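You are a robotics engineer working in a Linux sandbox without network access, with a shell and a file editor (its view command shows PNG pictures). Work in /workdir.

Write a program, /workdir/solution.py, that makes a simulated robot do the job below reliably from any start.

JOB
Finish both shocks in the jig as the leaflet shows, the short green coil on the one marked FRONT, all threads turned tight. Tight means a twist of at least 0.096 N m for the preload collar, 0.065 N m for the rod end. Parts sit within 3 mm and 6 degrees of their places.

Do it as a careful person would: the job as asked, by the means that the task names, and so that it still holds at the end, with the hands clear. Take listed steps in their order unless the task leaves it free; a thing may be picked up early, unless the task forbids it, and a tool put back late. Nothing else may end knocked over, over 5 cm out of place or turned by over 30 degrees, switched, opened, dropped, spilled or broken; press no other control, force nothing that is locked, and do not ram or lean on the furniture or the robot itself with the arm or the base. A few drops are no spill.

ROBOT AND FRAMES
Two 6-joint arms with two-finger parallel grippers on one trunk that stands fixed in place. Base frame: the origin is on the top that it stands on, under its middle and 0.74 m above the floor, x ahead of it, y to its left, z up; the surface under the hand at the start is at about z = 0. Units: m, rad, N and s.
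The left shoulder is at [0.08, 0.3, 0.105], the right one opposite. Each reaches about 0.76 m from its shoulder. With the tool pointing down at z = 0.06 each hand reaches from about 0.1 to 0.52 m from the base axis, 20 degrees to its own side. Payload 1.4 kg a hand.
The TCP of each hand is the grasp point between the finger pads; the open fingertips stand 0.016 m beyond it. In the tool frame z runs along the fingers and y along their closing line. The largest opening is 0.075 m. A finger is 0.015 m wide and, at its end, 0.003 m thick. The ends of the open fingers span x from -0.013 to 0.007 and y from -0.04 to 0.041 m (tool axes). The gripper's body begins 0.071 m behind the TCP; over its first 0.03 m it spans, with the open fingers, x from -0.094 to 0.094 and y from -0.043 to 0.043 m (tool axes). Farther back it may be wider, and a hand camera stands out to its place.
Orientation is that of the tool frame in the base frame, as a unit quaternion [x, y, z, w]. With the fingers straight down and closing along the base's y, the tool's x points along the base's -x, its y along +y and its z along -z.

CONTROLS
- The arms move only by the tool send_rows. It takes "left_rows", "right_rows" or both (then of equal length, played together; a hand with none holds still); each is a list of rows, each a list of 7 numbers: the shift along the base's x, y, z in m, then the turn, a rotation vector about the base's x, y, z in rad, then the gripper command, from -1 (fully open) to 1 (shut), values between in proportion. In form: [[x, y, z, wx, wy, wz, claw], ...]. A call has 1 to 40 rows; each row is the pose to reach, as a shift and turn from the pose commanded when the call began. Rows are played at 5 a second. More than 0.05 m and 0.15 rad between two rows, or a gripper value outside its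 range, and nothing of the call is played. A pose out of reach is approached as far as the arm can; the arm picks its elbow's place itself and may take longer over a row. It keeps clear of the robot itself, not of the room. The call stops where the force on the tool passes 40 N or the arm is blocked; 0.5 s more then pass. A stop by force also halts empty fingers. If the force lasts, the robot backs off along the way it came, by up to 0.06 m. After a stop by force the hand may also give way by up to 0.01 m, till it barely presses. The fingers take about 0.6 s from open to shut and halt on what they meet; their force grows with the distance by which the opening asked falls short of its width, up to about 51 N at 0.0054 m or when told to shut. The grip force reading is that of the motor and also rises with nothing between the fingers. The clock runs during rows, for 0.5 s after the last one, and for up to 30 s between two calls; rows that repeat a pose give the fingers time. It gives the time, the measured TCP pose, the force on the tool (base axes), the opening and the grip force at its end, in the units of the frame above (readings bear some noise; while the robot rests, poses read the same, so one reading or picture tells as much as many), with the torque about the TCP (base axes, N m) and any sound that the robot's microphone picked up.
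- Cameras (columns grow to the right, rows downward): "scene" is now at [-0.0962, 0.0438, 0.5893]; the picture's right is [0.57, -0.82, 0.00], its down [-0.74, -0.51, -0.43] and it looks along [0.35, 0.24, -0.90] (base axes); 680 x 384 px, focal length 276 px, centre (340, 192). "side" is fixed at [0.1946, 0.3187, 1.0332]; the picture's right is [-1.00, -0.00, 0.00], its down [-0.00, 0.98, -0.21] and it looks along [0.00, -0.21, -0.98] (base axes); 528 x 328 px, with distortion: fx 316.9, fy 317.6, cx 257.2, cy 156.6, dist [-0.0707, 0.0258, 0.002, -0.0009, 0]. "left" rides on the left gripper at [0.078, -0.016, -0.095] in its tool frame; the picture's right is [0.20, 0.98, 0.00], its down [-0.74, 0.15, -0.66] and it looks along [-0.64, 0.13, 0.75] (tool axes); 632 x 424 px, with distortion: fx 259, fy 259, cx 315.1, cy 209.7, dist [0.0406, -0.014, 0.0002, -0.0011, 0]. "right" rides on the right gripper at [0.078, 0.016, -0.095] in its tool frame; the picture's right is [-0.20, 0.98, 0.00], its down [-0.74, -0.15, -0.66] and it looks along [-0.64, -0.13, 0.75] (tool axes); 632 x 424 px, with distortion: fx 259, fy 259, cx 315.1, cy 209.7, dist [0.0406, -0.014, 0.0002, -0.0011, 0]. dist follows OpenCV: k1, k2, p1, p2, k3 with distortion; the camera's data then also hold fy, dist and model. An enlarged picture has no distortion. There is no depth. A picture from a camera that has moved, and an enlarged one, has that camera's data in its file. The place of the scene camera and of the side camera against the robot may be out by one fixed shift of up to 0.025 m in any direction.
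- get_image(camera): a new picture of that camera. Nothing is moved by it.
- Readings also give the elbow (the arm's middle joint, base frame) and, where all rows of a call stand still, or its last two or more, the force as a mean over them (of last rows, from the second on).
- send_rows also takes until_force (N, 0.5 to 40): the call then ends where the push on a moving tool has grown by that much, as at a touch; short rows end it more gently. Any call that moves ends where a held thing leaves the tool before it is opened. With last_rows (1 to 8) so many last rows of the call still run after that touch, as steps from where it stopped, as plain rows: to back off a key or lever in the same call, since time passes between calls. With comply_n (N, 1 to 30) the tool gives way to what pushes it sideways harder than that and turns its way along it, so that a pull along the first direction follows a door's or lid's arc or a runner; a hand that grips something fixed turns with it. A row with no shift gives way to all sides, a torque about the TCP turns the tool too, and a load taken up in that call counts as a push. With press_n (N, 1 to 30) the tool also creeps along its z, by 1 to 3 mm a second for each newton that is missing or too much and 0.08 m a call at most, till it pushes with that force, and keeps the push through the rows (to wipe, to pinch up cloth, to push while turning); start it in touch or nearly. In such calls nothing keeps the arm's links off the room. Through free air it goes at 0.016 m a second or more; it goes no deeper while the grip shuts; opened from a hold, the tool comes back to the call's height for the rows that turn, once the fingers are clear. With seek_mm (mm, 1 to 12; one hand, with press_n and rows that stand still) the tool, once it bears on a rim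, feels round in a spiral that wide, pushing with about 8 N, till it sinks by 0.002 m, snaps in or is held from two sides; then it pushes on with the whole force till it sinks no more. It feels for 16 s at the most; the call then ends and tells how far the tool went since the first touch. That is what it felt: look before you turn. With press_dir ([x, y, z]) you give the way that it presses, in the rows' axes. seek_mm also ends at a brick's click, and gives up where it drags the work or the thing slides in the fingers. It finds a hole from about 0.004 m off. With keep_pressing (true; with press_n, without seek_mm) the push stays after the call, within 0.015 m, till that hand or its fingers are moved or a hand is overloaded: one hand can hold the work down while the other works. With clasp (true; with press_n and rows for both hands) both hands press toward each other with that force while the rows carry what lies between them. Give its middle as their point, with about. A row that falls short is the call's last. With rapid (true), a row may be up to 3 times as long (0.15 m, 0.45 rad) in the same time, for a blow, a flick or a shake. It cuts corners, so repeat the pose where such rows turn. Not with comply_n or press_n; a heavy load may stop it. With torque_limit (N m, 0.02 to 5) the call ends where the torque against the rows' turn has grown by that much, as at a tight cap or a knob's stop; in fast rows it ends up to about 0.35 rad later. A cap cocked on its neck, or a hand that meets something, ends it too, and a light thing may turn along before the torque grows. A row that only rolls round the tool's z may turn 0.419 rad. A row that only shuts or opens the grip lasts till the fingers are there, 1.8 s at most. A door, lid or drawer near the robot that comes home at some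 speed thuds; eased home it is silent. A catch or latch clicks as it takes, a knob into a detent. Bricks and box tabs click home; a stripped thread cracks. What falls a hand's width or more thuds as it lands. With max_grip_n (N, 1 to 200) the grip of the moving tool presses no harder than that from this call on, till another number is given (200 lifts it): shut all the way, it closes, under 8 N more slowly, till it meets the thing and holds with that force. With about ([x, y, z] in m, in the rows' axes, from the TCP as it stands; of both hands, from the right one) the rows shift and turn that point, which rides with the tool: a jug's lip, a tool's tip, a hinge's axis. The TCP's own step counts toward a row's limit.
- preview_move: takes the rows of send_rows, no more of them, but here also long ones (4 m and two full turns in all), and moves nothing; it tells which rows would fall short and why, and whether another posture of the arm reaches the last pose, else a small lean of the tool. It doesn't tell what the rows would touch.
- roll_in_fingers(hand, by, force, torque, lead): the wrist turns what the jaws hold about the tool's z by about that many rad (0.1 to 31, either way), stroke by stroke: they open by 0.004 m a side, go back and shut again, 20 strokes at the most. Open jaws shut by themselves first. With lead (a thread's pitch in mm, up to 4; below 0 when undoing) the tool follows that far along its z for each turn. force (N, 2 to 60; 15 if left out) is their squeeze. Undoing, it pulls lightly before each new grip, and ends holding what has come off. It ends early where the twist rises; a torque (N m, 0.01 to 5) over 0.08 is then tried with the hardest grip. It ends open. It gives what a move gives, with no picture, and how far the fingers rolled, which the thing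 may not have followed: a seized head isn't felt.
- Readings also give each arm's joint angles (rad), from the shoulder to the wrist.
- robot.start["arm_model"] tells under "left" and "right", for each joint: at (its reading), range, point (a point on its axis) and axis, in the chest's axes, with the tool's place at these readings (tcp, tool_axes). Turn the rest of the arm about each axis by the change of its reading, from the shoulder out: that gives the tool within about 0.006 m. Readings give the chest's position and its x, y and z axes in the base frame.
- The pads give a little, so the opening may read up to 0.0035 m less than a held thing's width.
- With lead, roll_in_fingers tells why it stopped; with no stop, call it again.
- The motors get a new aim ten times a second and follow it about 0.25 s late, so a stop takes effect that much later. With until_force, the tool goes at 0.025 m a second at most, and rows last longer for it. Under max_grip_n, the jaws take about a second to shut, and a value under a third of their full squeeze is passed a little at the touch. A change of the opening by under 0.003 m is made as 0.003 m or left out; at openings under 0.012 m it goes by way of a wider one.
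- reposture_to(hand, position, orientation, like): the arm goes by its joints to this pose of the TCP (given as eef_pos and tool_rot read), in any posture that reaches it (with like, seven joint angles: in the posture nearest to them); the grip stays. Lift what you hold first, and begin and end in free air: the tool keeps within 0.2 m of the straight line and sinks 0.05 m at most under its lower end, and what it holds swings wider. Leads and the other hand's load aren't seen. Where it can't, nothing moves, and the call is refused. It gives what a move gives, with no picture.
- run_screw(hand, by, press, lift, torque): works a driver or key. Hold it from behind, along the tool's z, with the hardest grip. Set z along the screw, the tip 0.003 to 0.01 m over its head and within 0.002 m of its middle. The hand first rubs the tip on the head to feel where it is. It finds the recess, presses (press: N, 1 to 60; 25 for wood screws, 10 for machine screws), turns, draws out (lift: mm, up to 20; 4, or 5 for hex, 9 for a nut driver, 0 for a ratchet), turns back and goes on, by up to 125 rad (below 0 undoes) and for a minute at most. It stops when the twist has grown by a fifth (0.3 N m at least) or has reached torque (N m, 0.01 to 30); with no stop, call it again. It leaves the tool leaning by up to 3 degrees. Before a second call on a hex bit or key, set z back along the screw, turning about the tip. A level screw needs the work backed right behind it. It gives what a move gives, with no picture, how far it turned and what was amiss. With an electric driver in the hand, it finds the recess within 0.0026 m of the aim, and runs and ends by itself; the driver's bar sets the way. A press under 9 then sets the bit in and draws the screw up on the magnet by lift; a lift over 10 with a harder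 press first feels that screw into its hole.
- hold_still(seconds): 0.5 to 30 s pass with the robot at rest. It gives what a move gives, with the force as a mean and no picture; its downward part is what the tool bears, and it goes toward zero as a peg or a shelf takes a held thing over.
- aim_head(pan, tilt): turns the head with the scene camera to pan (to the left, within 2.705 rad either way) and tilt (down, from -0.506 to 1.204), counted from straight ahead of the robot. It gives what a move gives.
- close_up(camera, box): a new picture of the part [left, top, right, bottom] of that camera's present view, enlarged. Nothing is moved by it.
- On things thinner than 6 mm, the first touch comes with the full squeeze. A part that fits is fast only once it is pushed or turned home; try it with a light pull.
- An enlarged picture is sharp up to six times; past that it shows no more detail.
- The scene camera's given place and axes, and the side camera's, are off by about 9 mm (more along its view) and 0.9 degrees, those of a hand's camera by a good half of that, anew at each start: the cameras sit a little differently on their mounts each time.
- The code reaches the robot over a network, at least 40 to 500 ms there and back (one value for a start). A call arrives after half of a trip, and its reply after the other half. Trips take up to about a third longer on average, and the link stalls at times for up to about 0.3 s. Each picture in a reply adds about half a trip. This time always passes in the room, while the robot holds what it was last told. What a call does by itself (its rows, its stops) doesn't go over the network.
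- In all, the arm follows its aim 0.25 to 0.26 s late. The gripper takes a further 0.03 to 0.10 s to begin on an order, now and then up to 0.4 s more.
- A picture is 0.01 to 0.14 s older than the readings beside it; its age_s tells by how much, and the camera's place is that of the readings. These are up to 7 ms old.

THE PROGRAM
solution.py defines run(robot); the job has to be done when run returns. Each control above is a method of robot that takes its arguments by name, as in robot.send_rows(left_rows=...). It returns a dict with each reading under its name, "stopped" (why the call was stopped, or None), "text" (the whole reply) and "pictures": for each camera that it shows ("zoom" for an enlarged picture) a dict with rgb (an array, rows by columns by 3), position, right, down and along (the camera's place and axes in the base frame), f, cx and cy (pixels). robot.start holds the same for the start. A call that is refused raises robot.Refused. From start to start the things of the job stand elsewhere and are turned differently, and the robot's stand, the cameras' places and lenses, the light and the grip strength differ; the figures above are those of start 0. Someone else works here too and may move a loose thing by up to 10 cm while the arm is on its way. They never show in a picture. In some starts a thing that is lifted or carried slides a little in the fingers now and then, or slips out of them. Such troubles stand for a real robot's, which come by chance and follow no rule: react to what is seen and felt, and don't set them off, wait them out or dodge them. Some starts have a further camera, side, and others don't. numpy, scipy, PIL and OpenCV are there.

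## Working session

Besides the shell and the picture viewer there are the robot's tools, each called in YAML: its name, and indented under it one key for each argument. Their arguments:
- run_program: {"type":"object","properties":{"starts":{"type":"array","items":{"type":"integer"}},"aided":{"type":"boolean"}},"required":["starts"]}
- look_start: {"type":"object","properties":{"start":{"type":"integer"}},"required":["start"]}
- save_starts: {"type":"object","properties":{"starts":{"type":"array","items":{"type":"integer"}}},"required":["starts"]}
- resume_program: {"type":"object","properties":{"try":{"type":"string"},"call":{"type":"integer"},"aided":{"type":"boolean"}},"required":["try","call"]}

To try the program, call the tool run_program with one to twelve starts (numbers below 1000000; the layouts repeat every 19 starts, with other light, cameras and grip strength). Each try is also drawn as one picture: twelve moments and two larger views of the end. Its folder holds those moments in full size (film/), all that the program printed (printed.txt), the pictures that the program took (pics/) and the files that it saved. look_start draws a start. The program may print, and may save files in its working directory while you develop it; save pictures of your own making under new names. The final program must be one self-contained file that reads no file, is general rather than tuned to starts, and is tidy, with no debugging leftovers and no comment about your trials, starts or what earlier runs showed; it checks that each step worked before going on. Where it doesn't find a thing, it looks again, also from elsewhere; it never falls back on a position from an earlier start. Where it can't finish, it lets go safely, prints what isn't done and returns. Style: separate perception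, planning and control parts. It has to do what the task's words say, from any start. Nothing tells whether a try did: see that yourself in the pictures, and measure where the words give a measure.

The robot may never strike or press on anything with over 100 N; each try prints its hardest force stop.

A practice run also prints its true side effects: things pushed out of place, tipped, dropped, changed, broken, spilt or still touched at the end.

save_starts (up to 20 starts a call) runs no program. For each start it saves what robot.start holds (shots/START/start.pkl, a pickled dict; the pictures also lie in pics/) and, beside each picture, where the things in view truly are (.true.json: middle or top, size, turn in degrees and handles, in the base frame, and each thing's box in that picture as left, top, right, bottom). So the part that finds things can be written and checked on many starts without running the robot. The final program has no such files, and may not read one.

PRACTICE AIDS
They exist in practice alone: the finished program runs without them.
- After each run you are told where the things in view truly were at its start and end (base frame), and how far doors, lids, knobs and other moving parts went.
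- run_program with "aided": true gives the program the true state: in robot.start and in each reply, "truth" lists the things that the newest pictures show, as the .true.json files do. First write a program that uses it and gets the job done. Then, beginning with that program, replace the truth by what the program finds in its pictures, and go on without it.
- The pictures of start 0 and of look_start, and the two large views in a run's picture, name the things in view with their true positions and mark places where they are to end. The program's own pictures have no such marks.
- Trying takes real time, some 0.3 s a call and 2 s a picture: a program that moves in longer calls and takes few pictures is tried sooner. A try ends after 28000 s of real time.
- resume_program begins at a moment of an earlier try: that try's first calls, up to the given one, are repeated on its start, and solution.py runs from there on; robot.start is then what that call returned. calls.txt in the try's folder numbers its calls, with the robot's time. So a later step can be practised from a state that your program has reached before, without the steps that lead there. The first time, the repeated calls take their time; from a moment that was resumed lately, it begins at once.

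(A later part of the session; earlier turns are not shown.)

```bash
cd /workdir; cat src/c_vision.py src/d_calib.py
```

```text
# =============================================================================
# Perception: pictures, colours and fitting of known shapes to edges
# =============================================================================


class View:
    """An undistorted picture, scaled so that the table's grey is (1, 1, 1), and its camera's pose."""

    def __init__(self, picture, pose, grey):
        self.raw, self.grey = np.ascontiguousarray(picture["rgb"]), np.float32(grey)
        self.focal = picture["f"]
        self.centre = np.array([picture["cx"], picture["cy"]]) - 0.5
        self.size = np.array(self.raw.shape[1::-1])
        self.pose = pose
        self.hidden = []

    @property
    def rgb(self):
        return self.raw / self.grey

    @property
    def eye(self):
        return self.pose[:3, 3]

    def downward(self):
        return self.rays(np.indices(self.size).T)[..., 2] < -0.35

    def moved(self, change):
        self.pose, self.hidden = change @ self.pose, placed(self.hidden, change)
        return self

    def project(self, points):
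        local = (points - self.eye) @ self.pose[:3, :3]
        return self.focal * local[..., :2] / np.maximum(local[..., 2:], 1e-6) + self.centre

    def rays(self, pixels):
        flat = (np.asarray(pixels) - self.centre) / self.focal
        return unit(flat @ self.pose[:3, :2].T + self.pose[:3, 2])

    def on_level(self, pixels, height):
        rays = self.rays(pixels)
        return self.eye + rays * (height - self.eye[2]) / np.minimum(rays[..., 2:], -1e-3)

    def contains(self, pixels, border=0):
        return ((pixels >= border) & (pixels <= self.size - 1 - border)).all(-1)


def sample(image, grid):
    return cv2.remap(image, np.float32(grid), None, cv2.INTER_LINEAR, borderMode=cv2.BORDER_REPLICATE)


PALE = (METAL, WHITE_WALL, WHITE)
HUES = {  # hue, its half width, and the saturations at which likeness is 0 and 1
    BLUE: (216, 22, 0.25, 0.7),
    RED: (0, 10, 0.3, 0.65),
    BRASS: (39, 14, 0.1, 0.35),
    GREEN: (127, 32, 0.12, 0.4),
    ORANGE: (22, 6, 0.3, 0.65),
    WOOD: (33, 7, 0.25, 0.45),
}


def likeness(material, rgb):
    """How much each colour of an image looks like the material: 0 not at all, 1 or more fully."""
    hue, saturation, value = np.moveaxis(cv2.cvtColor(np.ascontiguousarray(rgb), cv2.COLOR_RGB2HSV), -1, 0)
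    if material == BLACK:
        return np.maximum(np.log(0.95 / (value + 0.03)) / 0.7 - 5 * np.maximum(saturation * value - 0.05, 0), 0)
    if material in PALE:
        return ramp(saturation, 0.45, 0.3) * ramp(value, 0.15, 0.3)
    centre, width, dull, full = HUES[material]
    off = np.abs((hue - centre + 180) % 360 - 180)
    return (ramp(off, 1.5 * width, width) * ramp(value, 0.06, 0.15)
            * np.clip((saturation - dull) / (full - dull), 0, 1.3))


def visible_edges(view, shape, others, spacing):
    """Contour points of the shape at which the material changes, as (points, normals, materials).

    The normals lie in the picture and point away from the material that is named.
    """
    points, tangents = [], []
    for solid, pose in shape:
        own_points, own_tangents = solid.contours((view.eye - pose[:3, 3]) @ pose[:3, :3], spacing)
        points.append(transform(pose, own_points))
        tangents.append(own_tangents @ pose[:3, :3].T)
    points, tangents = np.vstack(points), np.vstack(tangents)
    inside = view.contains(view.project(points), 4)
    points, tangents = points[inside], tangents[inside]
    pixels = view.project(points)
    normals = unit(view.project(points + 0.1 * MM * tangents) - pixels) @ np.array([[0, 1], [-1, 0]])
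    rays = view.rays(np.vstack([pixels + step * normals for step in (-0.3, 0.3, -2.5, 2.5)]))
    depth, kind = (a.reshape(4, -1) for a in cast(shape, view.eye, rays))
    other_depth, other_kind = (a.reshape(4, -1) for a in cast(others, view.eye, rays))
    own = depth < other_depth
    kind = np.where(own, kind, other_kind)
    distance = np.linalg.norm(points - view.eye, axis=1)
    keep = ((depth[:2].max(0) > distance - 0.7 * MM) & (other_depth.min(0) > distance - 4 * MM) & own[:2].any(0)
            & (kind[0] != kind[1]) & (kind[0] == kind[2]) & (kind[1] == kind[3]))
    first = own[0] * kind[0] > own[1] * kind[1]
    return points[keep], np.where(first[:, None], normals, -normals)[keep], np.where(first, *kind[:2])[keep]


def find_edges(view, pixels, normals, materials, reach):
    """Search along each normal for the material's edge; gives its offset and a weight from 0 to 1."""
    steps = np.arange(-reach - 4, reach + 5)
    lines, beside = pixels[:, None] + steps[:, None] * normals[:, None], normals[:, None, ::-1] * (1, -1)
    strips = sum(sample(view.raw, lines + side * beside) / view.grey for side in (-1, 0, 1))
    strips = cv2.GaussianBlur(strips / 3, (5, 1), 0.7)
    slope = np.linalg.norm(strips[:, 2:] - strips[:, :-2], axis=2)
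    before, here, after = slope[:, 2:-4], slope[:, 3:-3], slope[:, 4:-2]
    quality = np.zeros_like(here)
    for material in np.unique(materials):
        rows = materials == material
        like = likeness(material, strips[rows])
        inner, outer = (like[:, 1:-7] + like[:, 2:-6]) / 2, (like[:, 6:-2] + like[:, 7:-1]) / 2
        if material in PALE:
            sharpness = (here - 2 * slope[:, :-6])[rows] / (strips[rows, 4:-4].max(2) + 0.3)
            contrast = ramp(sharpness, 0.005, 0.04) * (0.3 if material == METAL else 1)
        else:
            contrast = ramp(inner - outer, 0.03, 0.35) * ramp(here[rows], 0.03, 0.12)
        quality[rows] = ramp(inner, 0.2, 0.7) * contrast
    quality *= (here >= before) & (here >= after)
    strength = here ** np.where(np.isin(materials, PALE), 0.05, 0.3)[:, None]
    best = (quality * strength * np.exp(-0.8 * (steps[4:-4] / reach) ** 2)).argmax(1)
    rows = np.arange(len(best))
    before, here, after = before[rows, best], here[rows, best], after[rows, best]
    offset = best - reach + np.clip(0.5 * (after - before) / np.maximum(2 * here - before - after, 1e-6), -0.5, 0.5)
    return offset, quality[rows, best]


def edge_jacobian(view, points, normals, origin):
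    """How far each point moves along its normal in the picture for a shift and a turn about origin."""
    local = (points - view.eye) @ view.pose[:3, :3]
    slope = np.c_[normals, -(normals * local[:, :2]).sum(1) / local[:, 2]] * view.focal / local[:, 2:]
    slope = slope @ view.pose[:3, :3].T
    return np.c_[slope, np.cross(points - origin, slope)]


class Fit:
    """A fitted pose, the information matrix that the pictures gave, and the share of edges found."""

    def __init__(self, pose, information, support, count):
        self.pose, self.information, self.support, self.count = pose, information, support, count


NO_FIT = Fit(ORIGIN, np.zeros((6, 6)), 0.0, 0)


def belief(shift, turn, axes=ORIGIN[:3, :3]):
    """The information matrix of a pose that is known to these standard deviations; the turn is about the axes."""
    return block_diag(np.eye(3) / np.square(shift), axes / np.square(turn) @ axes.T)


def fit_shape(views, shape, pose, prior, others=(), reaches=(14, 8, 4, 3), expected=None):
    """Fit a shape's pose to the edges in the views.

    prior is the information matrix of the expected pose (the starting pose by default).
    shape may be a function of the view.
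    """
    expected = pose if expected is None else expected
    result = NO_FIT
    for reach in reaches:
        rows = []
        for view in views:
            spacing = 5 * norm(pose[:3, 3] - view.eye) / view.focal
            solids = placed(shape(view) if callable(shape) else shape, pose)
            points, normals, materials = visible_edges(view, solids, [*others, *view.hidden], spacing)
            if len(points):
                offset, quality = find_edges(view, view.project(points), normals, materials, reach)
                rows.append(np.c_[edge_jacobian(view, points, normals, pose[:3, 3]), offset, quality, materials])
        if sum(map(len, rows)) < 8:
            return NO_FIT
        rows = np.vstack(rows)
        jacobian, (offset, quality, materials) = rows[:, :6], rows[:, 6:].T
        step, pull = np.zeros(6), prior @ difference(expected, pose)
        for scale in np.geomspace(reach, max(0.6, reach / 8), 7):
            weight = quality / (1 + ((offset - jacobian @ step) / scale) ** 2) ** 2 / max(1.5, reach / 2) ** 2
            information = jacobian.T * weight @ jacobian
            step = np.linalg.solve(information + prior, jacobian.T @ (weight * offset) + pull)
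        pose = moved(pose, step[:3], step[3:])
        found = ((quality > 0.25) & (np.abs(offset - jacobian @ step) < 1.3))[materials != METAL]
        result = Fit(pose, information, found.sum() / max(len(found), 1), int(found.sum()))
    return result


class WireMap:
    """For each pixel of a view, the distance and the direction to the middle of the nearest wire of a coil."""

    def __init__(self, view, coil):
        self.view, self.coil = view, coil
        like = cv2.GaussianBlur(likeness(coil.material, view.rgb), (0, 0), 0.7)
        mask = (like > 0.5).astype(np.uint8)
        depth = cv2.distanceTransform(mask, cv2.DIST_L2, 5)
        ridge = (cv2.Laplacian(cv2.GaussianBlur(depth, (0, 0), 0.7), -1) < -0.4) & (depth > 0)
        distance = cv2.GaussianBlur(cv2.distanceTransform(1 - ridge.astype(np.uint8), cv2.DIST_L2, 5), (0, 0), 0.6)
        self.field = np.dstack([distance, *np.gradient(distance)[::-1]])

    def slide(self, pose, wire, prior, expected):
        """Pull the points of the wire, from this pose, onto the nearest wires in the picture."""
        view = self.view
        tolerance = max(1.0, 0.6 * MM * view.focal / norm(pose[:3, 3] - view.eye))
        expected = moved(pose, expected[:3, 3] - pose[:3, 3], swing(pose[:3, 2], expected[:3, 2]))
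        for scale in tolerance * np.geomspace(5, 1, 14):
            points = transform(pose, wire)
            found = sample(self.field, view.project(points)[None])[0]
            jacobian = edge_jacobian(view, points, unit(found[:, 1:]), pose[:3, 3])
            weight = 0.1 / (1 + (found[:, 0] / scale) ** 2) ** 2
            information = jacobian.T * weight @ jacobian
            pull = prior @ difference(expected, pose) - jacobian.T @ (weight * found[:, 0])
            pose = moved(pose, *1.3 * np.linalg.solve(information + prior, pull).reshape(2, 3))
        hits = found[:, 0] < tolerance
        return Fit(pose, information, hits.mean(), int(hits.sum()))

    def fit(self, pose, prior, others):
        """Fit the coil near pose, whatever its spin and even if it is a turn or two off along its axis."""
        view, points = self.view, transform(pose, self.coil.wire)
        depth = cast([*others, *view.hidden], view.eye, unit(points - view.eye))[0]
        wire = self.coil.wire[(depth > np.linalg.norm(points - view.eye, axis=1)) & view.contains(view.project(points))]
        if len(wire) < 40:
            return NO_FIT
        best = best_fit(self.slide(start, wire, prior, pose) for start in pose @ spun(np.arange(6) * np.pi / 3))
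        for size in (1.0, 0.4):
            screws = [make_pose(turns * self.coil.lead * Z, 2 * np.pi * turns * Z)
                      for turns in size * np.array([-1.5, -1, -0.5, -0.25, 0, 0.25, 0.5, 1, 1.5])]
            best = best_fit(self.slide(best.pose @ screw, wire, prior, pose) for screw in screws)
        return best


def best_fit(fits):
    return max(fits, key=lambda fit: fit.support * fit.count / (fit.count + 10))


def fit_part(view, kind, starts, shift, turn, others):
    """The best fit of a part from any of the starting poses, which may be off by about that shift and turn."""
    if kind in COILS:
        wires = WireMap(view, kind)
        return best_fit(wires.fit(start, belief(shift, (turn, turn, 1), start[:3, :3]), others) for start in starts)
    reach = int(np.clip(4 * MM * view.focal / norm(starts[0][:3, 3] - view.eye), 8, 30))
    reaches = reach, reach * 2 // 3, 8, 4, 3, 3
    return best_fit(fit_shape([view], kind.shape, start, belief(shift, turn), others, reaches) for start in starts)


def fit_fingers(views_and_gaps, mount):
    """The fit of the fingers in the tool's frame, taking the camera to sit at mount."""
    gaps = dict(views_and_gaps)
    for view in gaps:
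        view.pose, view.hidden = mount, PALM
    return fit_shape(gaps, lambda view: finger_shape(gaps[view]), ORIGIN, belief(5 * MM, 0.007), (), (40, 25, 12, 6, 3, 3))

# =============================================================================
# Perception: where the hands and their cameras truly are
# =============================================================================

LINK_MASSES = np.array([0, 1.4, 1.0, 0.47, 0.4, 0.7])


class HandModel:
    """One arm's errors: its camera's mount (6), its joints' zeros (6) and their sag under gravity (6)."""

    SPREAD = np.r_[[5 * MM] * 3, [0.4 * DEG] * 3, np.array([1, 1, 1, 2.5, 2.5, 2.5]) * DEG,
                   np.array([0.01, 0.08, 0.08, 0.4, 0.4, 0.01]) * DEG]
    EXPECTED = np.r_[np.zeros(12), np.array([0, 0.03, 0.03, 0.6, 0.9, 0]) * DEG]
    PLAY = np.array([1.5, 1.0, 1.0, 2.0, 2.5, 2.5]) / 1000

    def __init__(self, kinematics, mount):
        self.kinematics, self.nominal_mount = kinematics, mount
        self.errors = self.EXPECTED.copy()
        self.play = np.zeros(6)

    @property
    def mount(self):
        return moved(self.nominal_mount, self.errors[:3], self.errors[3:6])

    def gravity_torques(self, q):
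        tool, points, axes = self.kinematics.links(q)
        centres = np.vstack([(points[:4] + points[1:5]) / 2, points[4:] + np.outer((0.02, 0.07), tool[:3, 2])])
        levers = np.triu(np.tile(LINK_MASSES, (6, 1)))
        levers = levers @ centres - levers.sum(1)[:, None] * points
        return 9.81 * (axes[:, 1] * levers[:, 0] - axes[:, 0] * levers[:, 1])

    def offsets(self, q):
        """The true joint angles less the read ones."""
        return self.errors[6:12] + self.errors[12:] * self.gravity_torques(q) + self.play

    def camera(self, q):
        return self.kinematics.pose(q + self.offsets(q)) @ self.mount

    def sensitivity(self, q, about):
        """The camera's shift (taken at the point about) and turn for a change in each of the errors."""
        true = q + self.offsets(q)
        tool, joints = self.kinematics.pose(true), self.kinematics.jacobian(true, about)
        axes, lever = tool[:3, :3], about - (tool @ self.mount)[:3, 3]
        mount = np.block([[axes, -skew(lever) @ axes], [0 * axes, axes]])
        return np.c_[mount, joints, joints * self.gravity_torques(q)]


class Calibration:
    """Fits both arms' errors and the jig's place to every sighting of the jig and of the fingers."""

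    def __init__(self, hands):
        self.hands = hands
        self.jig = None
        self.sightings = []
        self.mounts = {}

    def add_fingers(self, hand, fit):
        """fit is that of the fingers in the tool's frame, seen from the nominal mount."""
        mount = inverse(fit.pose) @ hand.nominal_mount
        to_origin = np.block([[np.eye(3), skew(mount[:3, 3])], [np.zeros((3, 3)), np.eye(3)]])
        hand.errors[:6] = difference(mount, hand.nominal_mount)
        self.mounts[hand] = hand.errors[:6].copy(), to_origin.T @ fit.information @ to_origin

    def add_jig(self, hand, q, camera, fit):
        if self.jig is None:
            self.jig = make_pose(fit.pose[:3, 3] * (1, 1, 0))
        noise = np.linalg.inv(fit.information + np.eye(6)) + np.diag([0.1 * MM] * 3 + [0.03 * DEG] * 3) ** 2
        self.sightings = [s for s in self.sightings if s[0] is not hand or np.abs(s[1] - q).max() > 0.05]
        self.sightings.append((hand, q, inverse(camera) @ fit.pose, noise))
        plays = [each.play for each in self.hands]
        for each in self.hands:
            each.play = np.zeros(6)
        for _ in range(3 if len(self.sightings) < 10 else 1):
            self.improve()
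        residual, slope, covariance = self.compare(*self.sightings[-1])
        for each, play in zip(self.hands, plays):
            each.play = play
        hand.play = hand.PLAY ** 2 * (slope[:, 6:12].T @ np.linalg.solve(covariance, residual))

    def compare(self, hand, q, seen, noise):
        slope = hand.sensitivity(q, self.jig[:3, 3])
        covariance = noise + slope[:, 6:12] * hand.PLAY ** 2 @ slope[:, 6:12].T
        return difference(self.jig, hand.camera(q) @ seen), slope, covariance

    def improve(self):
        """One Gauss-Newton step; the unknowns are the jig's x, y and heading, then each hand's errors."""
        size = len(HandModel.SPREAD)
        first = {hand: 3 + size * i for i, hand in enumerate(self.hands)}
        normal = np.diag(np.r_[1.0, 1.0, 1.0, np.tile(HandModel.SPREAD ** -2, len(self.hands))])
        gradient = normal @ np.concatenate([np.zeros(3)] + [hand.EXPECTED - hand.errors for hand in self.hands])
        for hand, (errors, information) in self.mounts.items():
            block = slice(first[hand], first[hand] + 6)
            normal[block, block] += information
            gradient[block] += information @ (errors - hand.errors[:6])
        for hand, *sighting in self.sightings:
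            residual, slope, covariance = self.compare(hand, *sighting)
            jacobian = np.zeros((6, len(normal)))
            jacobian[(0, 1, 5), (0, 1, 2)] = -1
            jacobian[:, first[hand]:first[hand] + size] = slope
            weight = np.linalg.inv(covariance)
            if len(self.sightings) >= 10:
                weight /= np.sqrt(1 + residual @ weight @ residual / 40)
            normal += jacobian.T @ weight @ jacobian
            gradient += jacobian.T @ weight @ residual
        step = np.linalg.solve(normal, gradient)
        self.jig = moved(self.jig, (*step[:2], 0), step[2] * Z)
        for hand in self.hands:
            hand.errors += step[first[hand]:first[hand] + size]
```

```bash
cd /workdir; cat src/e_survey.py src/f_plan.py
```

```text
# =============================================================================
# Perception: finding the jig, the parts and whatever stands in the way
# =============================================================================

MAP_CORNER, MAP_SIZE = np.array([-0.06, -0.62, 0]), (720, 1240)  # a map of the table has one cell per mm
AROUND = spun(np.arange(16) * np.pi / 8)[:, :3, 0]


def disc(radius):
    return cv2.getStructuringElement(cv2.MORPH_ELLIPSE, (2 * int(radius) + 1,) * 2)


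def hulls(shape):
    """For each solid of the shape, points that span its convex hull."""
    return [transform(pose, solid.corners if isinstance(solid, Block) else
                      np.vstack([radius * AROUND + height * Z for radius, height in solid.outline if radius > 0]))
            for solid, pose in shape]


def covered(view, bodies, border):
    """The pixels within border of the hand or of the bodies, each of which is the convex hull of its points."""
    mask = np.zeros(view.raw.shape[:2], np.uint8)
    for points in [*hulls(view.hidden), *bodies]:
        points = points[(points - view.eye) @ view.pose[:3, 2] > 0.01]
        if len(points) > 2:
            cv2.fillConvexPoly(mask, cv2.convexHull(view.project(points).round().astype(np.int32)), 1)
    return cv2.dilate(mask, disc(border)) > 0


def to_map(view, image, height):
    """An image of the view laid onto a level; it is 0 where the view doesn't look down on that."""
    lens = np.array([[view.focal, 0, view.centre[0]], [0, view.focal, view.centre[1]], [0, 0, 1]])
    homography = lens @ view.pose[:3, :3].T @ np.c_[MM * Y, MM * X, MAP_CORNER + height * Z - view.eye]
    return cv2.warpPerspective(np.float32(image * view.downward), homography, MAP_SIZE[::-1],
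                               flags=cv2.INTER_LINEAR | cv2.WARP_INVERSE_MAP)


def patches(view, material, height, bridge, bodies=(), least=40):
    """Convex outlines, on a level, of the patches of a material that aren't those of the known bodies."""
    if material == WHITE:
        inside = to_map(view, 1, height) > 0.99
        value = np.uint8(np.clip(130 * to_map(view, view.rgb[..., :2].mean(2), height), 0, 255))
        found = cv2.blur(value, (3, 3)) > 1.07 * cv2.medianBlur(np.where(inside, value, 130).astype(np.uint8), 51)
        found = cv2.morphologyEx(np.uint8(found & (value > 90)), cv2.MORPH_OPEN, disc(3))
    else:
        found = to_map(view, likeness(material, view.rgb), height) > (0.9 if material == BLACK else 0.4)
    found = cv2.morphologyEx(np.uint8(found), cv2.MORPH_CLOSE, disc(bridge))
    unexplained = to_map(view, ~covered(view, bodies, 2), height) > 0.5
    _, labels, boxes, _ = cv2.connectedComponentsWithStats(found)
    areas = np.bincount(labels[unexplained & (found > 0)], minlength=len(boxes))
    for label in np.flatnonzero(areas > least + 0.25 * boxes[:, cv2.CC_STAT_AREA]):
        cells = cv2.convexHull(cv2.findNonZero(np.uint8(labels == label)))[:, 0, ::-1]
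        yield MAP_CORNER + np.c_[MM * cells, np.full(len(cells), height)]


def middle_of(outline):
    return 2 * (outline @ AROUND.T).max(-2) @ AROUND / len(AROUND) + outline[..., 0, :] * Z


def find_jig(view):
    """The best fit of the jig to any two blue patches that lie as far apart as the shocks' caps."""
    level, fits = 29 * MM, [NO_FIT]
    caps = [middle_of(outline) for outline in patches(view, BLUE, level, 3) if np.ptp(outline, axis=0).max() < 0.05]
    for front, rear in itertools.permutations(caps, 2):
        scale = 2 * FRONT.frame[1, 3] / norm(front - rear)
        place = view.eye + scale * ((front + rear) / 2 - view.eye) - level * Z
        if 0.78 < scale < 1.28 and norm(place) < 0.5:
            pose = make_pose(place, (np.arctan2(*(front - rear)[1::-1]) - np.pi / 2) * Z)
            reach = int(np.clip(10 * MM * view.focal / norm(place - view.eye), 8, 30))
            fits.append(fit_shape([view], JIG, pose, belief(0.02, 0.08), (), (reach, reach, reach // 2, 6, 4, 3, 3)))
    return best_fit(fits)


@functools.cache
def ways_to_rest(kind):
    """Poses in which a part may stand, lean or lie on the table, with its middle over the origin."""
    tilts, step = ((98,), 20) if kind is ROD_END else ((54, 66, 78, 90), 10) if kind in COILS else ((22, 90, 180), 40)
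    headings = spun(np.arange(0, 360, step) * DEG)
    poses = [ORIGIN] + [heading @ make_pose(turn=tilt * DEG * X) for tilt in tilts
                        for heading in headings[:1 if tilt == 180 else None]]
    poses = np.array(poses) @ make_pose(-kind.height / 2 * Z)
    return np.array([moved(pose, -lowest_point(kind, pose) * Z) for pose in poses])


def guess_rod_ends(view, bodies):
    """For each brass ring with black round it, the poses of a lying rod end that has it in its eye."""
    level, face = 9 * MM, EYE_HEIGHT * Z + 4.5 * MM * Y
    black = likeness(BLACK, view.rgb)
    for outline in patches(view, BRASS, level, 1, bodies, 5):
        ring = middle_of(outline)
        if np.ptp(outline, axis=0).max() < 13 * MM and np.median(sample(black, view.project(ring + 5.5 * MM * AROUND)[None])) > 0.5:
            yield [moved(pose, ring - transform(pose, face)) for pose in ways_to_rest(ROD_END)[1:]]


def guess_parts(view, kind, bodies=()):
    """For each patch with about the outline of this kind of part, the poses that explain it best."""
    if kind is ROD_END:
        yield from guess_rod_ends(view, bodies)
        return
    level, rests = 5 * MM, ways_to_rest(kind)
    corners = np.vstack(hulls(kind.shape))
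    for outline in patches(view, kind.material, level, 8 if kind in COILS else 1, bodies):
        poses, target = rests.copy(), middle_of(outline)
        for _ in range(4):
            rays = corners @ poses[:, :3, :3].transpose(0, 2, 1) + poses[:, None, :3, 3] - view.eye
            stretch = (level - view.eye[2]) / np.minimum(rays[..., 2:], -0.01)
            shadows = view.eye + stretch * rays
            poses[:, :3, 3] += (target - middle_of(shadows)) / stretch.mean(1)
        misfit = np.abs((shadows @ AROUND.T).max(1) - (outline @ AROUND.T).max(0)).mean(1) / stretch.mean((1, 2))
        misfit[0] -= 0.5 * MM
        if misfit.min() < 2 * MM + 0.06 * kind.height:
            starts = []
            while len(starts) < 3:
                starts.append(poses[misfit.argmin()])
                alike = poses[:, :3, 2] @ starts[-1][:3, 2]
                misfit[(np.abs(alike) if kind in COILS else alike) > 0.95] = np.inf
            yield starts


def recognise(view, kind, bodies, others):
    """Fits of the parts of a kind that rest on the table in this enlarged view."""
    for starts in guess_parts(view, kind, bodies):
        fit = fit_part(view, kind, starts, np.array([8, 8, 4]) * MM, 0.25, others)
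        if fit.support > 0.6 and fit.count > 30 and -10 * MM < lowest_point(kind, fit.pose) < 25 * MM:
            yield fit


def stereo_points(views):
    """Points that at least three views show alike, and for each how far off it may be."""
    sift, features, found = cv2.SIFT_create(contrastThreshold=0.02), [], [np.zeros((0, 4))]
    for view in views:
        grey = np.clip(130 * view.rgb.mean(2), 0, 255).astype(np.uint8)
        spots, looks = sift.detectAndCompute(grey, 1 - covered(view, (), 10).astype(np.uint8))
        if len(spots) > 10:
            features.append((view.eye, view.rays([spot.pt for spot in spots]), unit(np.sqrt(looks))))
    for eye, rays, looks in features if len(features) > 2 else ():
        ranges = []
        for other_eye, other_rays, other_looks in features:
            base = other_eye - eye
            unlike = 1 - looks @ other_looks.T * (np.abs(unit(np.cross(base, rays)) @ other_rays.T) < 0.02)
            best, second = np.partition(unlike, 1, axis=1)[:, :2].T
            partners = other_rays[unlike.argmin(1)]
            normals = np.cross(rays, partners)
            sine = np.linalg.norm(normals, axis=1) + 1e-9
            distance = (np.cross(base, partners) * normals).sum(1) / sine ** 2
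            matched = (best < 0.12) & (best < 0.7 * second) & (sine > 0.1) & (distance > 0.1)
            ranges.append(np.where(matched, [distance, 2 * MM + 1.2 * MM / sine], np.nan))
        distances, doubts = np.moveaxis(ranges, 0, -1)
        agreed = (np.abs(distances[..., None] - distances[:, None]) < np.hypot(doubts[..., None], doubts[:, None]))
        doubts[agreed.sum(2) < 2] = np.inf
        surest = np.arange(len(rays)), doubts.argmin(1)
        found.append(np.c_[eye + rays * distances[surest][:, None], doubts[surest]][doubts[surest] < 1])
    found = np.vstack(found)
    return found[:, :3], found[:, 3]


def find_sheets(views, jig):
    """The printed sheets that stand on the table, each as its pose (z out of its face, y up it) and half sizes."""
    points, doubts = stereo_points(views)
    left = (points[:, 2] > 0.01) & (points[:, 2] < 0.4) & (np.linalg.norm(points, axis=1) < 1)
    left &= (np.abs(transform(inverse(jig), points)) > (0.04, 0.09, 0.16)).any(1)
    random, sheets = np.random.default_rng(0), []

    def members(origin, normal):
        near = np.flatnonzero(left & (np.abs((points - origin) @ normal) < doubts))
        along = points[near] @ unit(np.cross(Z, normal))
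        return max(np.split(near[np.argsort(along)], np.flatnonzero(np.diff(np.sort(along)) > 0.06) + 1), key=len)

    while left.sum() > 20:
        triples = points[random.choice(len(points), (500, 3), p=left / doubts / (left / doubts).sum())]
        normals = unit(np.cross(triples[:, 1] - triples[:, 0], triples[:, 2] - triples[:, 0]))
        steep = (np.abs(normals[:, 2]) < 0.7) & normals.any(1)
        inside = max(map(members, triples[steep, 0], normals[steep]), key=lambda i: (1 / doubts[i]).sum(), default=[])
        for _ in range(4):
            if len(inside) < 15:
                return sheets
            origin = np.average(points[inside], 0, doubts[inside] ** -2)
            normal = np.linalg.svd((points[inside] - origin) / doubts[inside, None], full_matrices=False)[2][2]
            normal *= -np.sign(normal @ origin)
            inside = members(origin, normal)
        along = unit(np.cross(Z, normal))
        pose = make_pose(origin, np.c_[along, np.cross(normal, along), normal])
        local = transform(inverse(pose), points)
        low, high = np.sort(local[inside, :2], axis=0)[[2, -3]]
        large = (high - low).min() > 0.08
        low, high = np.array([low[0] - 0.03, -origin[2] / pose[2, 1]]), high + 0.03
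        left[inside] = False
        if large:
            left &= (local[:, 0] < low[0]) | (local[:, 0] > high[0]) | (np.abs(local[:, 2]) > 0.08)
            sheets.append((pose @ make_pose((*(low + high) / 2, 0)), (high - low) / 2))
    return sheets


def find_clutter(views, masks):
    """Maps of the boards and of the other things that the views show outside the masks, each with a height."""
    wood = [likeness(WOOD, view.rgb) > 0.4 for view in views]
    other = [(likeness(METAL, 0.5 * view.rgb) < 0.7) & ~wooden for view, wooden in zip(views, wood)]

    def agreed(images, height, share):
        votes = sum(to_map(view, (image - share) * ~mask, height) for view, image, mask in zip(views, images, masks))
        return cv2.morphologyEx(np.uint8(votes > 1.5 * (1 - share)), cv2.MORPH_OPEN, disc(5))

    boards = cv2.dilate(cv2.morphologyEx(agreed(wood, 7 * MM, 0.45), cv2.MORPH_CLOSE, disc(4)), disc(1))
    pegs = np.zeros_like(boards)
    for contour in cv2.findContours(boards, cv2.RETR_EXTERNAL, cv2.CHAIN_APPROX_SIMPLE)[0]:
        corners = cv2.boxPoints(cv2.minAreaRect(contour))
        sides = np.array(sorted(corners[1:3] - corners[:2], key=norm))
        if np.abs(np.linalg.norm(sides, axis=1) - BOARD_SIZE).max() < 12:
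            cv2.fillConvexPoly(boards, cv2.convexHull(contour), 1)
            for place in corners.mean(0) + PEG_PLACES @ unit(sides):
                cv2.circle(pegs, place.round().astype(int), PEG_RADIUS, 1, -1)
        else:
            pegs |= cv2.erode(cv2.fillPoly(0 * pegs, [contour], 1), disc(10))
    layers, cells = [(boards, 8 * MM), (pegs, 19 * MM)], np.ones(MAP_SIZE, np.uint8)
    for bottom, top in itertools.pairwise(np.array([12, 30, 55, 80, 110, 140]) * MM):
        cells = agreed(other, bottom, 0.7) & cv2.dilate(cells, disc(10))
        layers.append((cells, top))
    return [(cells > 0, height) for cells, height in layers if cells.any()]

# =============================================================================
# Planning: clearance and free paths
# =============================================================================


class Setback(Exception):
    """A step did not work out; it may be tried again."""


class Failure(Exception):
    """The job can't be finished."""


class Obstacle:
    """A box, or with two half sizes a cylinder about its z axis. Its doubt is how far off it may be."""

    def __init__(self, pose, half, owner=None, doubt=0.0):
        self.pose, self.half, self.owner, self.doubt = pose, np.array(half, float), owner, doubt

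    def distance(self, points):
        local = np.abs((points - self.pose[:3, 3]) @ self.pose[:3, :3])
        if len(self.half) == 2:
            local = np.stack([np.hypot(local[..., 0], local[..., 1]), local[..., 2]], -1)
        beyond = local - self.half
        return np.sqrt((np.maximum(beyond, 0) ** 2).sum(-1)) + np.minimum(beyond.max(-1), 0) - self.doubt

    def points(self):
        """Points that fill it."""
        local = np.array(list(itertools.product(np.linspace(-1, 1, 5), repeat=3)))
        if len(self.half) == 2:
            local[:, :2] = unit(local[:, :2])
        return transform(self.pose, local * self.half[[0, -2, -1]])


class Clutter(Obstacle):
    """Whatever stands on the marked cells of the table's map, up to a height."""

    def __init__(self, cells, height):
        low, high = MAP_CORNER[:2] + MM * np.percentile(np.argwhere(cells), (0, 100), axis=0)
        super().__init__(make_pose((*(low + high) / 2, 0)), (*(high - low) / 2, height))
        self.aside = np.uint8(cv2.distanceTransform(np.uint8(~cells), cv2.DIST_L2, 5).clip(0, 255))

    def distance(self, points):
        cells = np.clip(((points - MAP_CORNER)[..., :2] / MM).round().astype(int), 0, np.subtract(MAP_SIZE, 1))
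        return np.hypot(MM * self.aside[cells[..., 0], cells[..., 1]], np.maximum(points[..., 2] - self.half[2], 0))


def upright(frame, half, bottom, top, owner=None, doubt=0.0):
    """An obstacle along the z axis of frame; half is a radius, or the half sizes in x and y."""
    return Obstacle(frame @ make_pose((0, 0, (bottom + top) / 2)), np.r_[half, (top - bottom) / 2], owner, doubt)


def beam(start, end, radius):
    return upright(make_pose(start, swing(Z + 1e-6 * X, end - start)), radius, -radius, norm(end - start) + radius)


def pedestal(kinematics):
    """The room round an arm's foot that the robot keeps its hands out of."""
    foot = make_pose(kinematics.base * (1, 1, 0))
    return [upright(foot, 0.066, 0, 0.12), upright(moved(foot, -0.02 * X), (0.05, 0.114), 0, 0.056)]


def limbs(kinematics, q):
    """An arm as obstacles, from its foot to its hand."""
    tool, joints, _ = kinematics.links(q)
    links = [beam(joints[i + 1], joints[i + 2], radius) for i, radius in enumerate(LINK_RADII)]
    return [*pedestal(kinematics), *links, upright(tool, (0.11, 0.05), -0.19, FINGERTIP)]


def finger_balls():
    """Balls (x, y, z, radius) that fill one finger, with y counted from its pad."""
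    balls = []
    for z, back in ((14.5, -6), (11, -9), (7, -13), (2, -17), (-4, -23), (-11, -29), (-20, -37), (-31, -47),
                    (-44, -66), (-58, -102)):
        inner, outer = (np.interp(-z, -FINGER_SECTIONS[:, 0], FINGER_SECTIONS[:, k]) for k in (3, 4))
        radius = (outer - inner) / 2
        for x in np.linspace(back + radius, 7 - radius, min(6, int((7 - back) / radius / 1.5))):
            balls.append((x, inner + radius, z, radius))
    return MM * np.array(balls)


FINGER_BALLS = finger_balls()
BODY_BALLS = MM * np.array(
    [(x, y, -82, 13) for x in (-82, -58, -33, -9) for y in (-32, -16, 0, 16, 32)]
    + [(-44, 0, z, 34) for z in (-110, -135, -160)] + [(-82, 0, -104, 19)]
    + [(x, 0, -127, 14) for x in (0, 20, 40, 60)] + [(93, y, -117, 20) for y in (-16, 16)])
LINK_RADII = (0.05, 0.06, 0.045)


def hand_balls(gap):
    finger = FINGER_BALLS + (0, gap / 2, 0, 0)
    return np.vstack([finger, finger * (1, -1, 1, 1), BODY_BALLS])


def part_balls(kind, pose):
    """Balls along the wall of a part that has this pose."""
    radius = 4 * MM
    angles = np.arange(8) * np.pi / 4
    centres = [((kind.radius - radius) * np.cos(a), (kind.radius - radius) * np.sin(a), z) for a in angles
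               for z in np.linspace(radius, kind.height - radius, 1 + int(kind.height / (13 * MM)))]
    return np.c_[transform(pose, centres), np.full(len(centres), radius)]


class Space:
    """The room that one arm has among the obstacles, with its hand made of the given balls."""

    def __init__(self, kinematics, obstacles, balls, floor):
        self.kinematics, self.obstacles, self.balls = kinematics, obstacles, balls
        self.barred_to_hand = [*pedestal(kinematics), upright(ORIGIN, 2, -2, floor)]

    def body(self, q):
        """The balls of the hand and then of the links, as centres for a stack of joint angles and radii."""
        tool, joints, axes = self.kinematics.links(q)
        hand = self.balls[:, :3] @ tool[:, :3, :3].transpose(0, 2, 1) + tool[:, None, :3, 3]
        links = [np.linspace(joints[:, i + 1], joints[:, i + 2], 5, axis=1)[:, 1:] for i in range(3)]
        motor = joints[:, 4:5] - 0.065 * axes[:, 4:5]
        return np.concatenate([hand, *links, motor], axis=1), np.r_[self.balls[:, 3], np.repeat(LINK_RADII, 4), 0.042]

    def clearance(self, q):
        """The least distance to anything, up to 5 cm, for each of a stack of joint angles."""
        points, radii = self.body(q)
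        hand, links = np.split(points, [len(self.balls)], axis=1)
        upper_arm = np.linalg.norm(hand[:, -len(BODY_BALLS):, None] - links[:, None, :4], axis=-1).min(-1) - 0.035
        above_table = points[..., 2] - radii
        above_table[:, :len(self.balls)] *= np.where(self.balls[:, 2] > 0, 5, 1)  # fingertips may come close
        least = np.min([above_table.min(1),
                        *((each.distance(hand) - self.balls[:, 3]).min(1) for each in self.barred_to_hand),
                        (upper_arm - BODY_BALLS[:, 3]).min(1), np.full(len(q), 0.05)], axis=0)
        for obstacle in self.obstacles:
            extent = np.abs(obstacle.pose[:3, :3]) @ obstacle.half[[0, -2, -1]] + obstacle.doubt
            reach = extent + (radii + np.maximum(least, 0)[:, None])[..., None]
            rows, columns = np.nonzero((np.abs(points - obstacle.pose[:3, 3]) < reach).all(-1))
            np.minimum.at(least, rows, obstacle.distance(points[rows, columns]) - radii[columns])
        return least

    def is_free(self, corners, allowed):
        path = np.vstack([np.linspace(a, b, 2 + int(np.abs(b - a).max() / 0.03)) for a, b in zip(corners, corners[1:])])
        return all((self.clearance(part) >= allowed(part)).all() for part in (path[::5], path))

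    def route(self, start, goal, wanted=22 * MM):
        """The corners of a free path in joint space; near its ends it may be as tight as they are."""
        at_ends = self.clearance(np.array([start, goal])) - 2 * MM

        def allowed(path):
            away = np.abs(path[:, None] - (start, goal)).max(-1)
            return np.minimum((at_ends + 0.04 * away).min(1), wanted)

        if self.is_free([start, goal], allowed):
            return [goal]
        random = np.random.default_rng(0)
        for scatter in (0.1, 0.3, 0.6):
            routes = []
            for _ in range(60):
                shares = [(0, 1), (0,), (1,), (0.5,), (0, 0.5, 1)][random.integers(5)]
                lift = random.uniform(0, 0.25 + scatter, 3) * (-0.5, -0.8, 0.5)
                corners = [start + share * (goal - start) + np.r_[0, lift, 0, 0]
                           + random.normal(0, scatter * (1 if share == 0.5 else 0.3), 6) for share in shares]
                corners = np.clip(corners, self.kinematics.lower + 0.1, self.kinematics.upper - 0.1)
                if self.kinematics.margin(corners).min() > 0:
                    routes.append(np.array([start, *corners, goal]))
            for corners in sorted(routes, key=lambda c: np.linalg.norm(np.diff(c, axis=0), axis=1).sum()):
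                if self.is_free(corners, allowed):
                    return list(corners[1:])
            wanted *= 0.7
        raise Setback("no free path")
```

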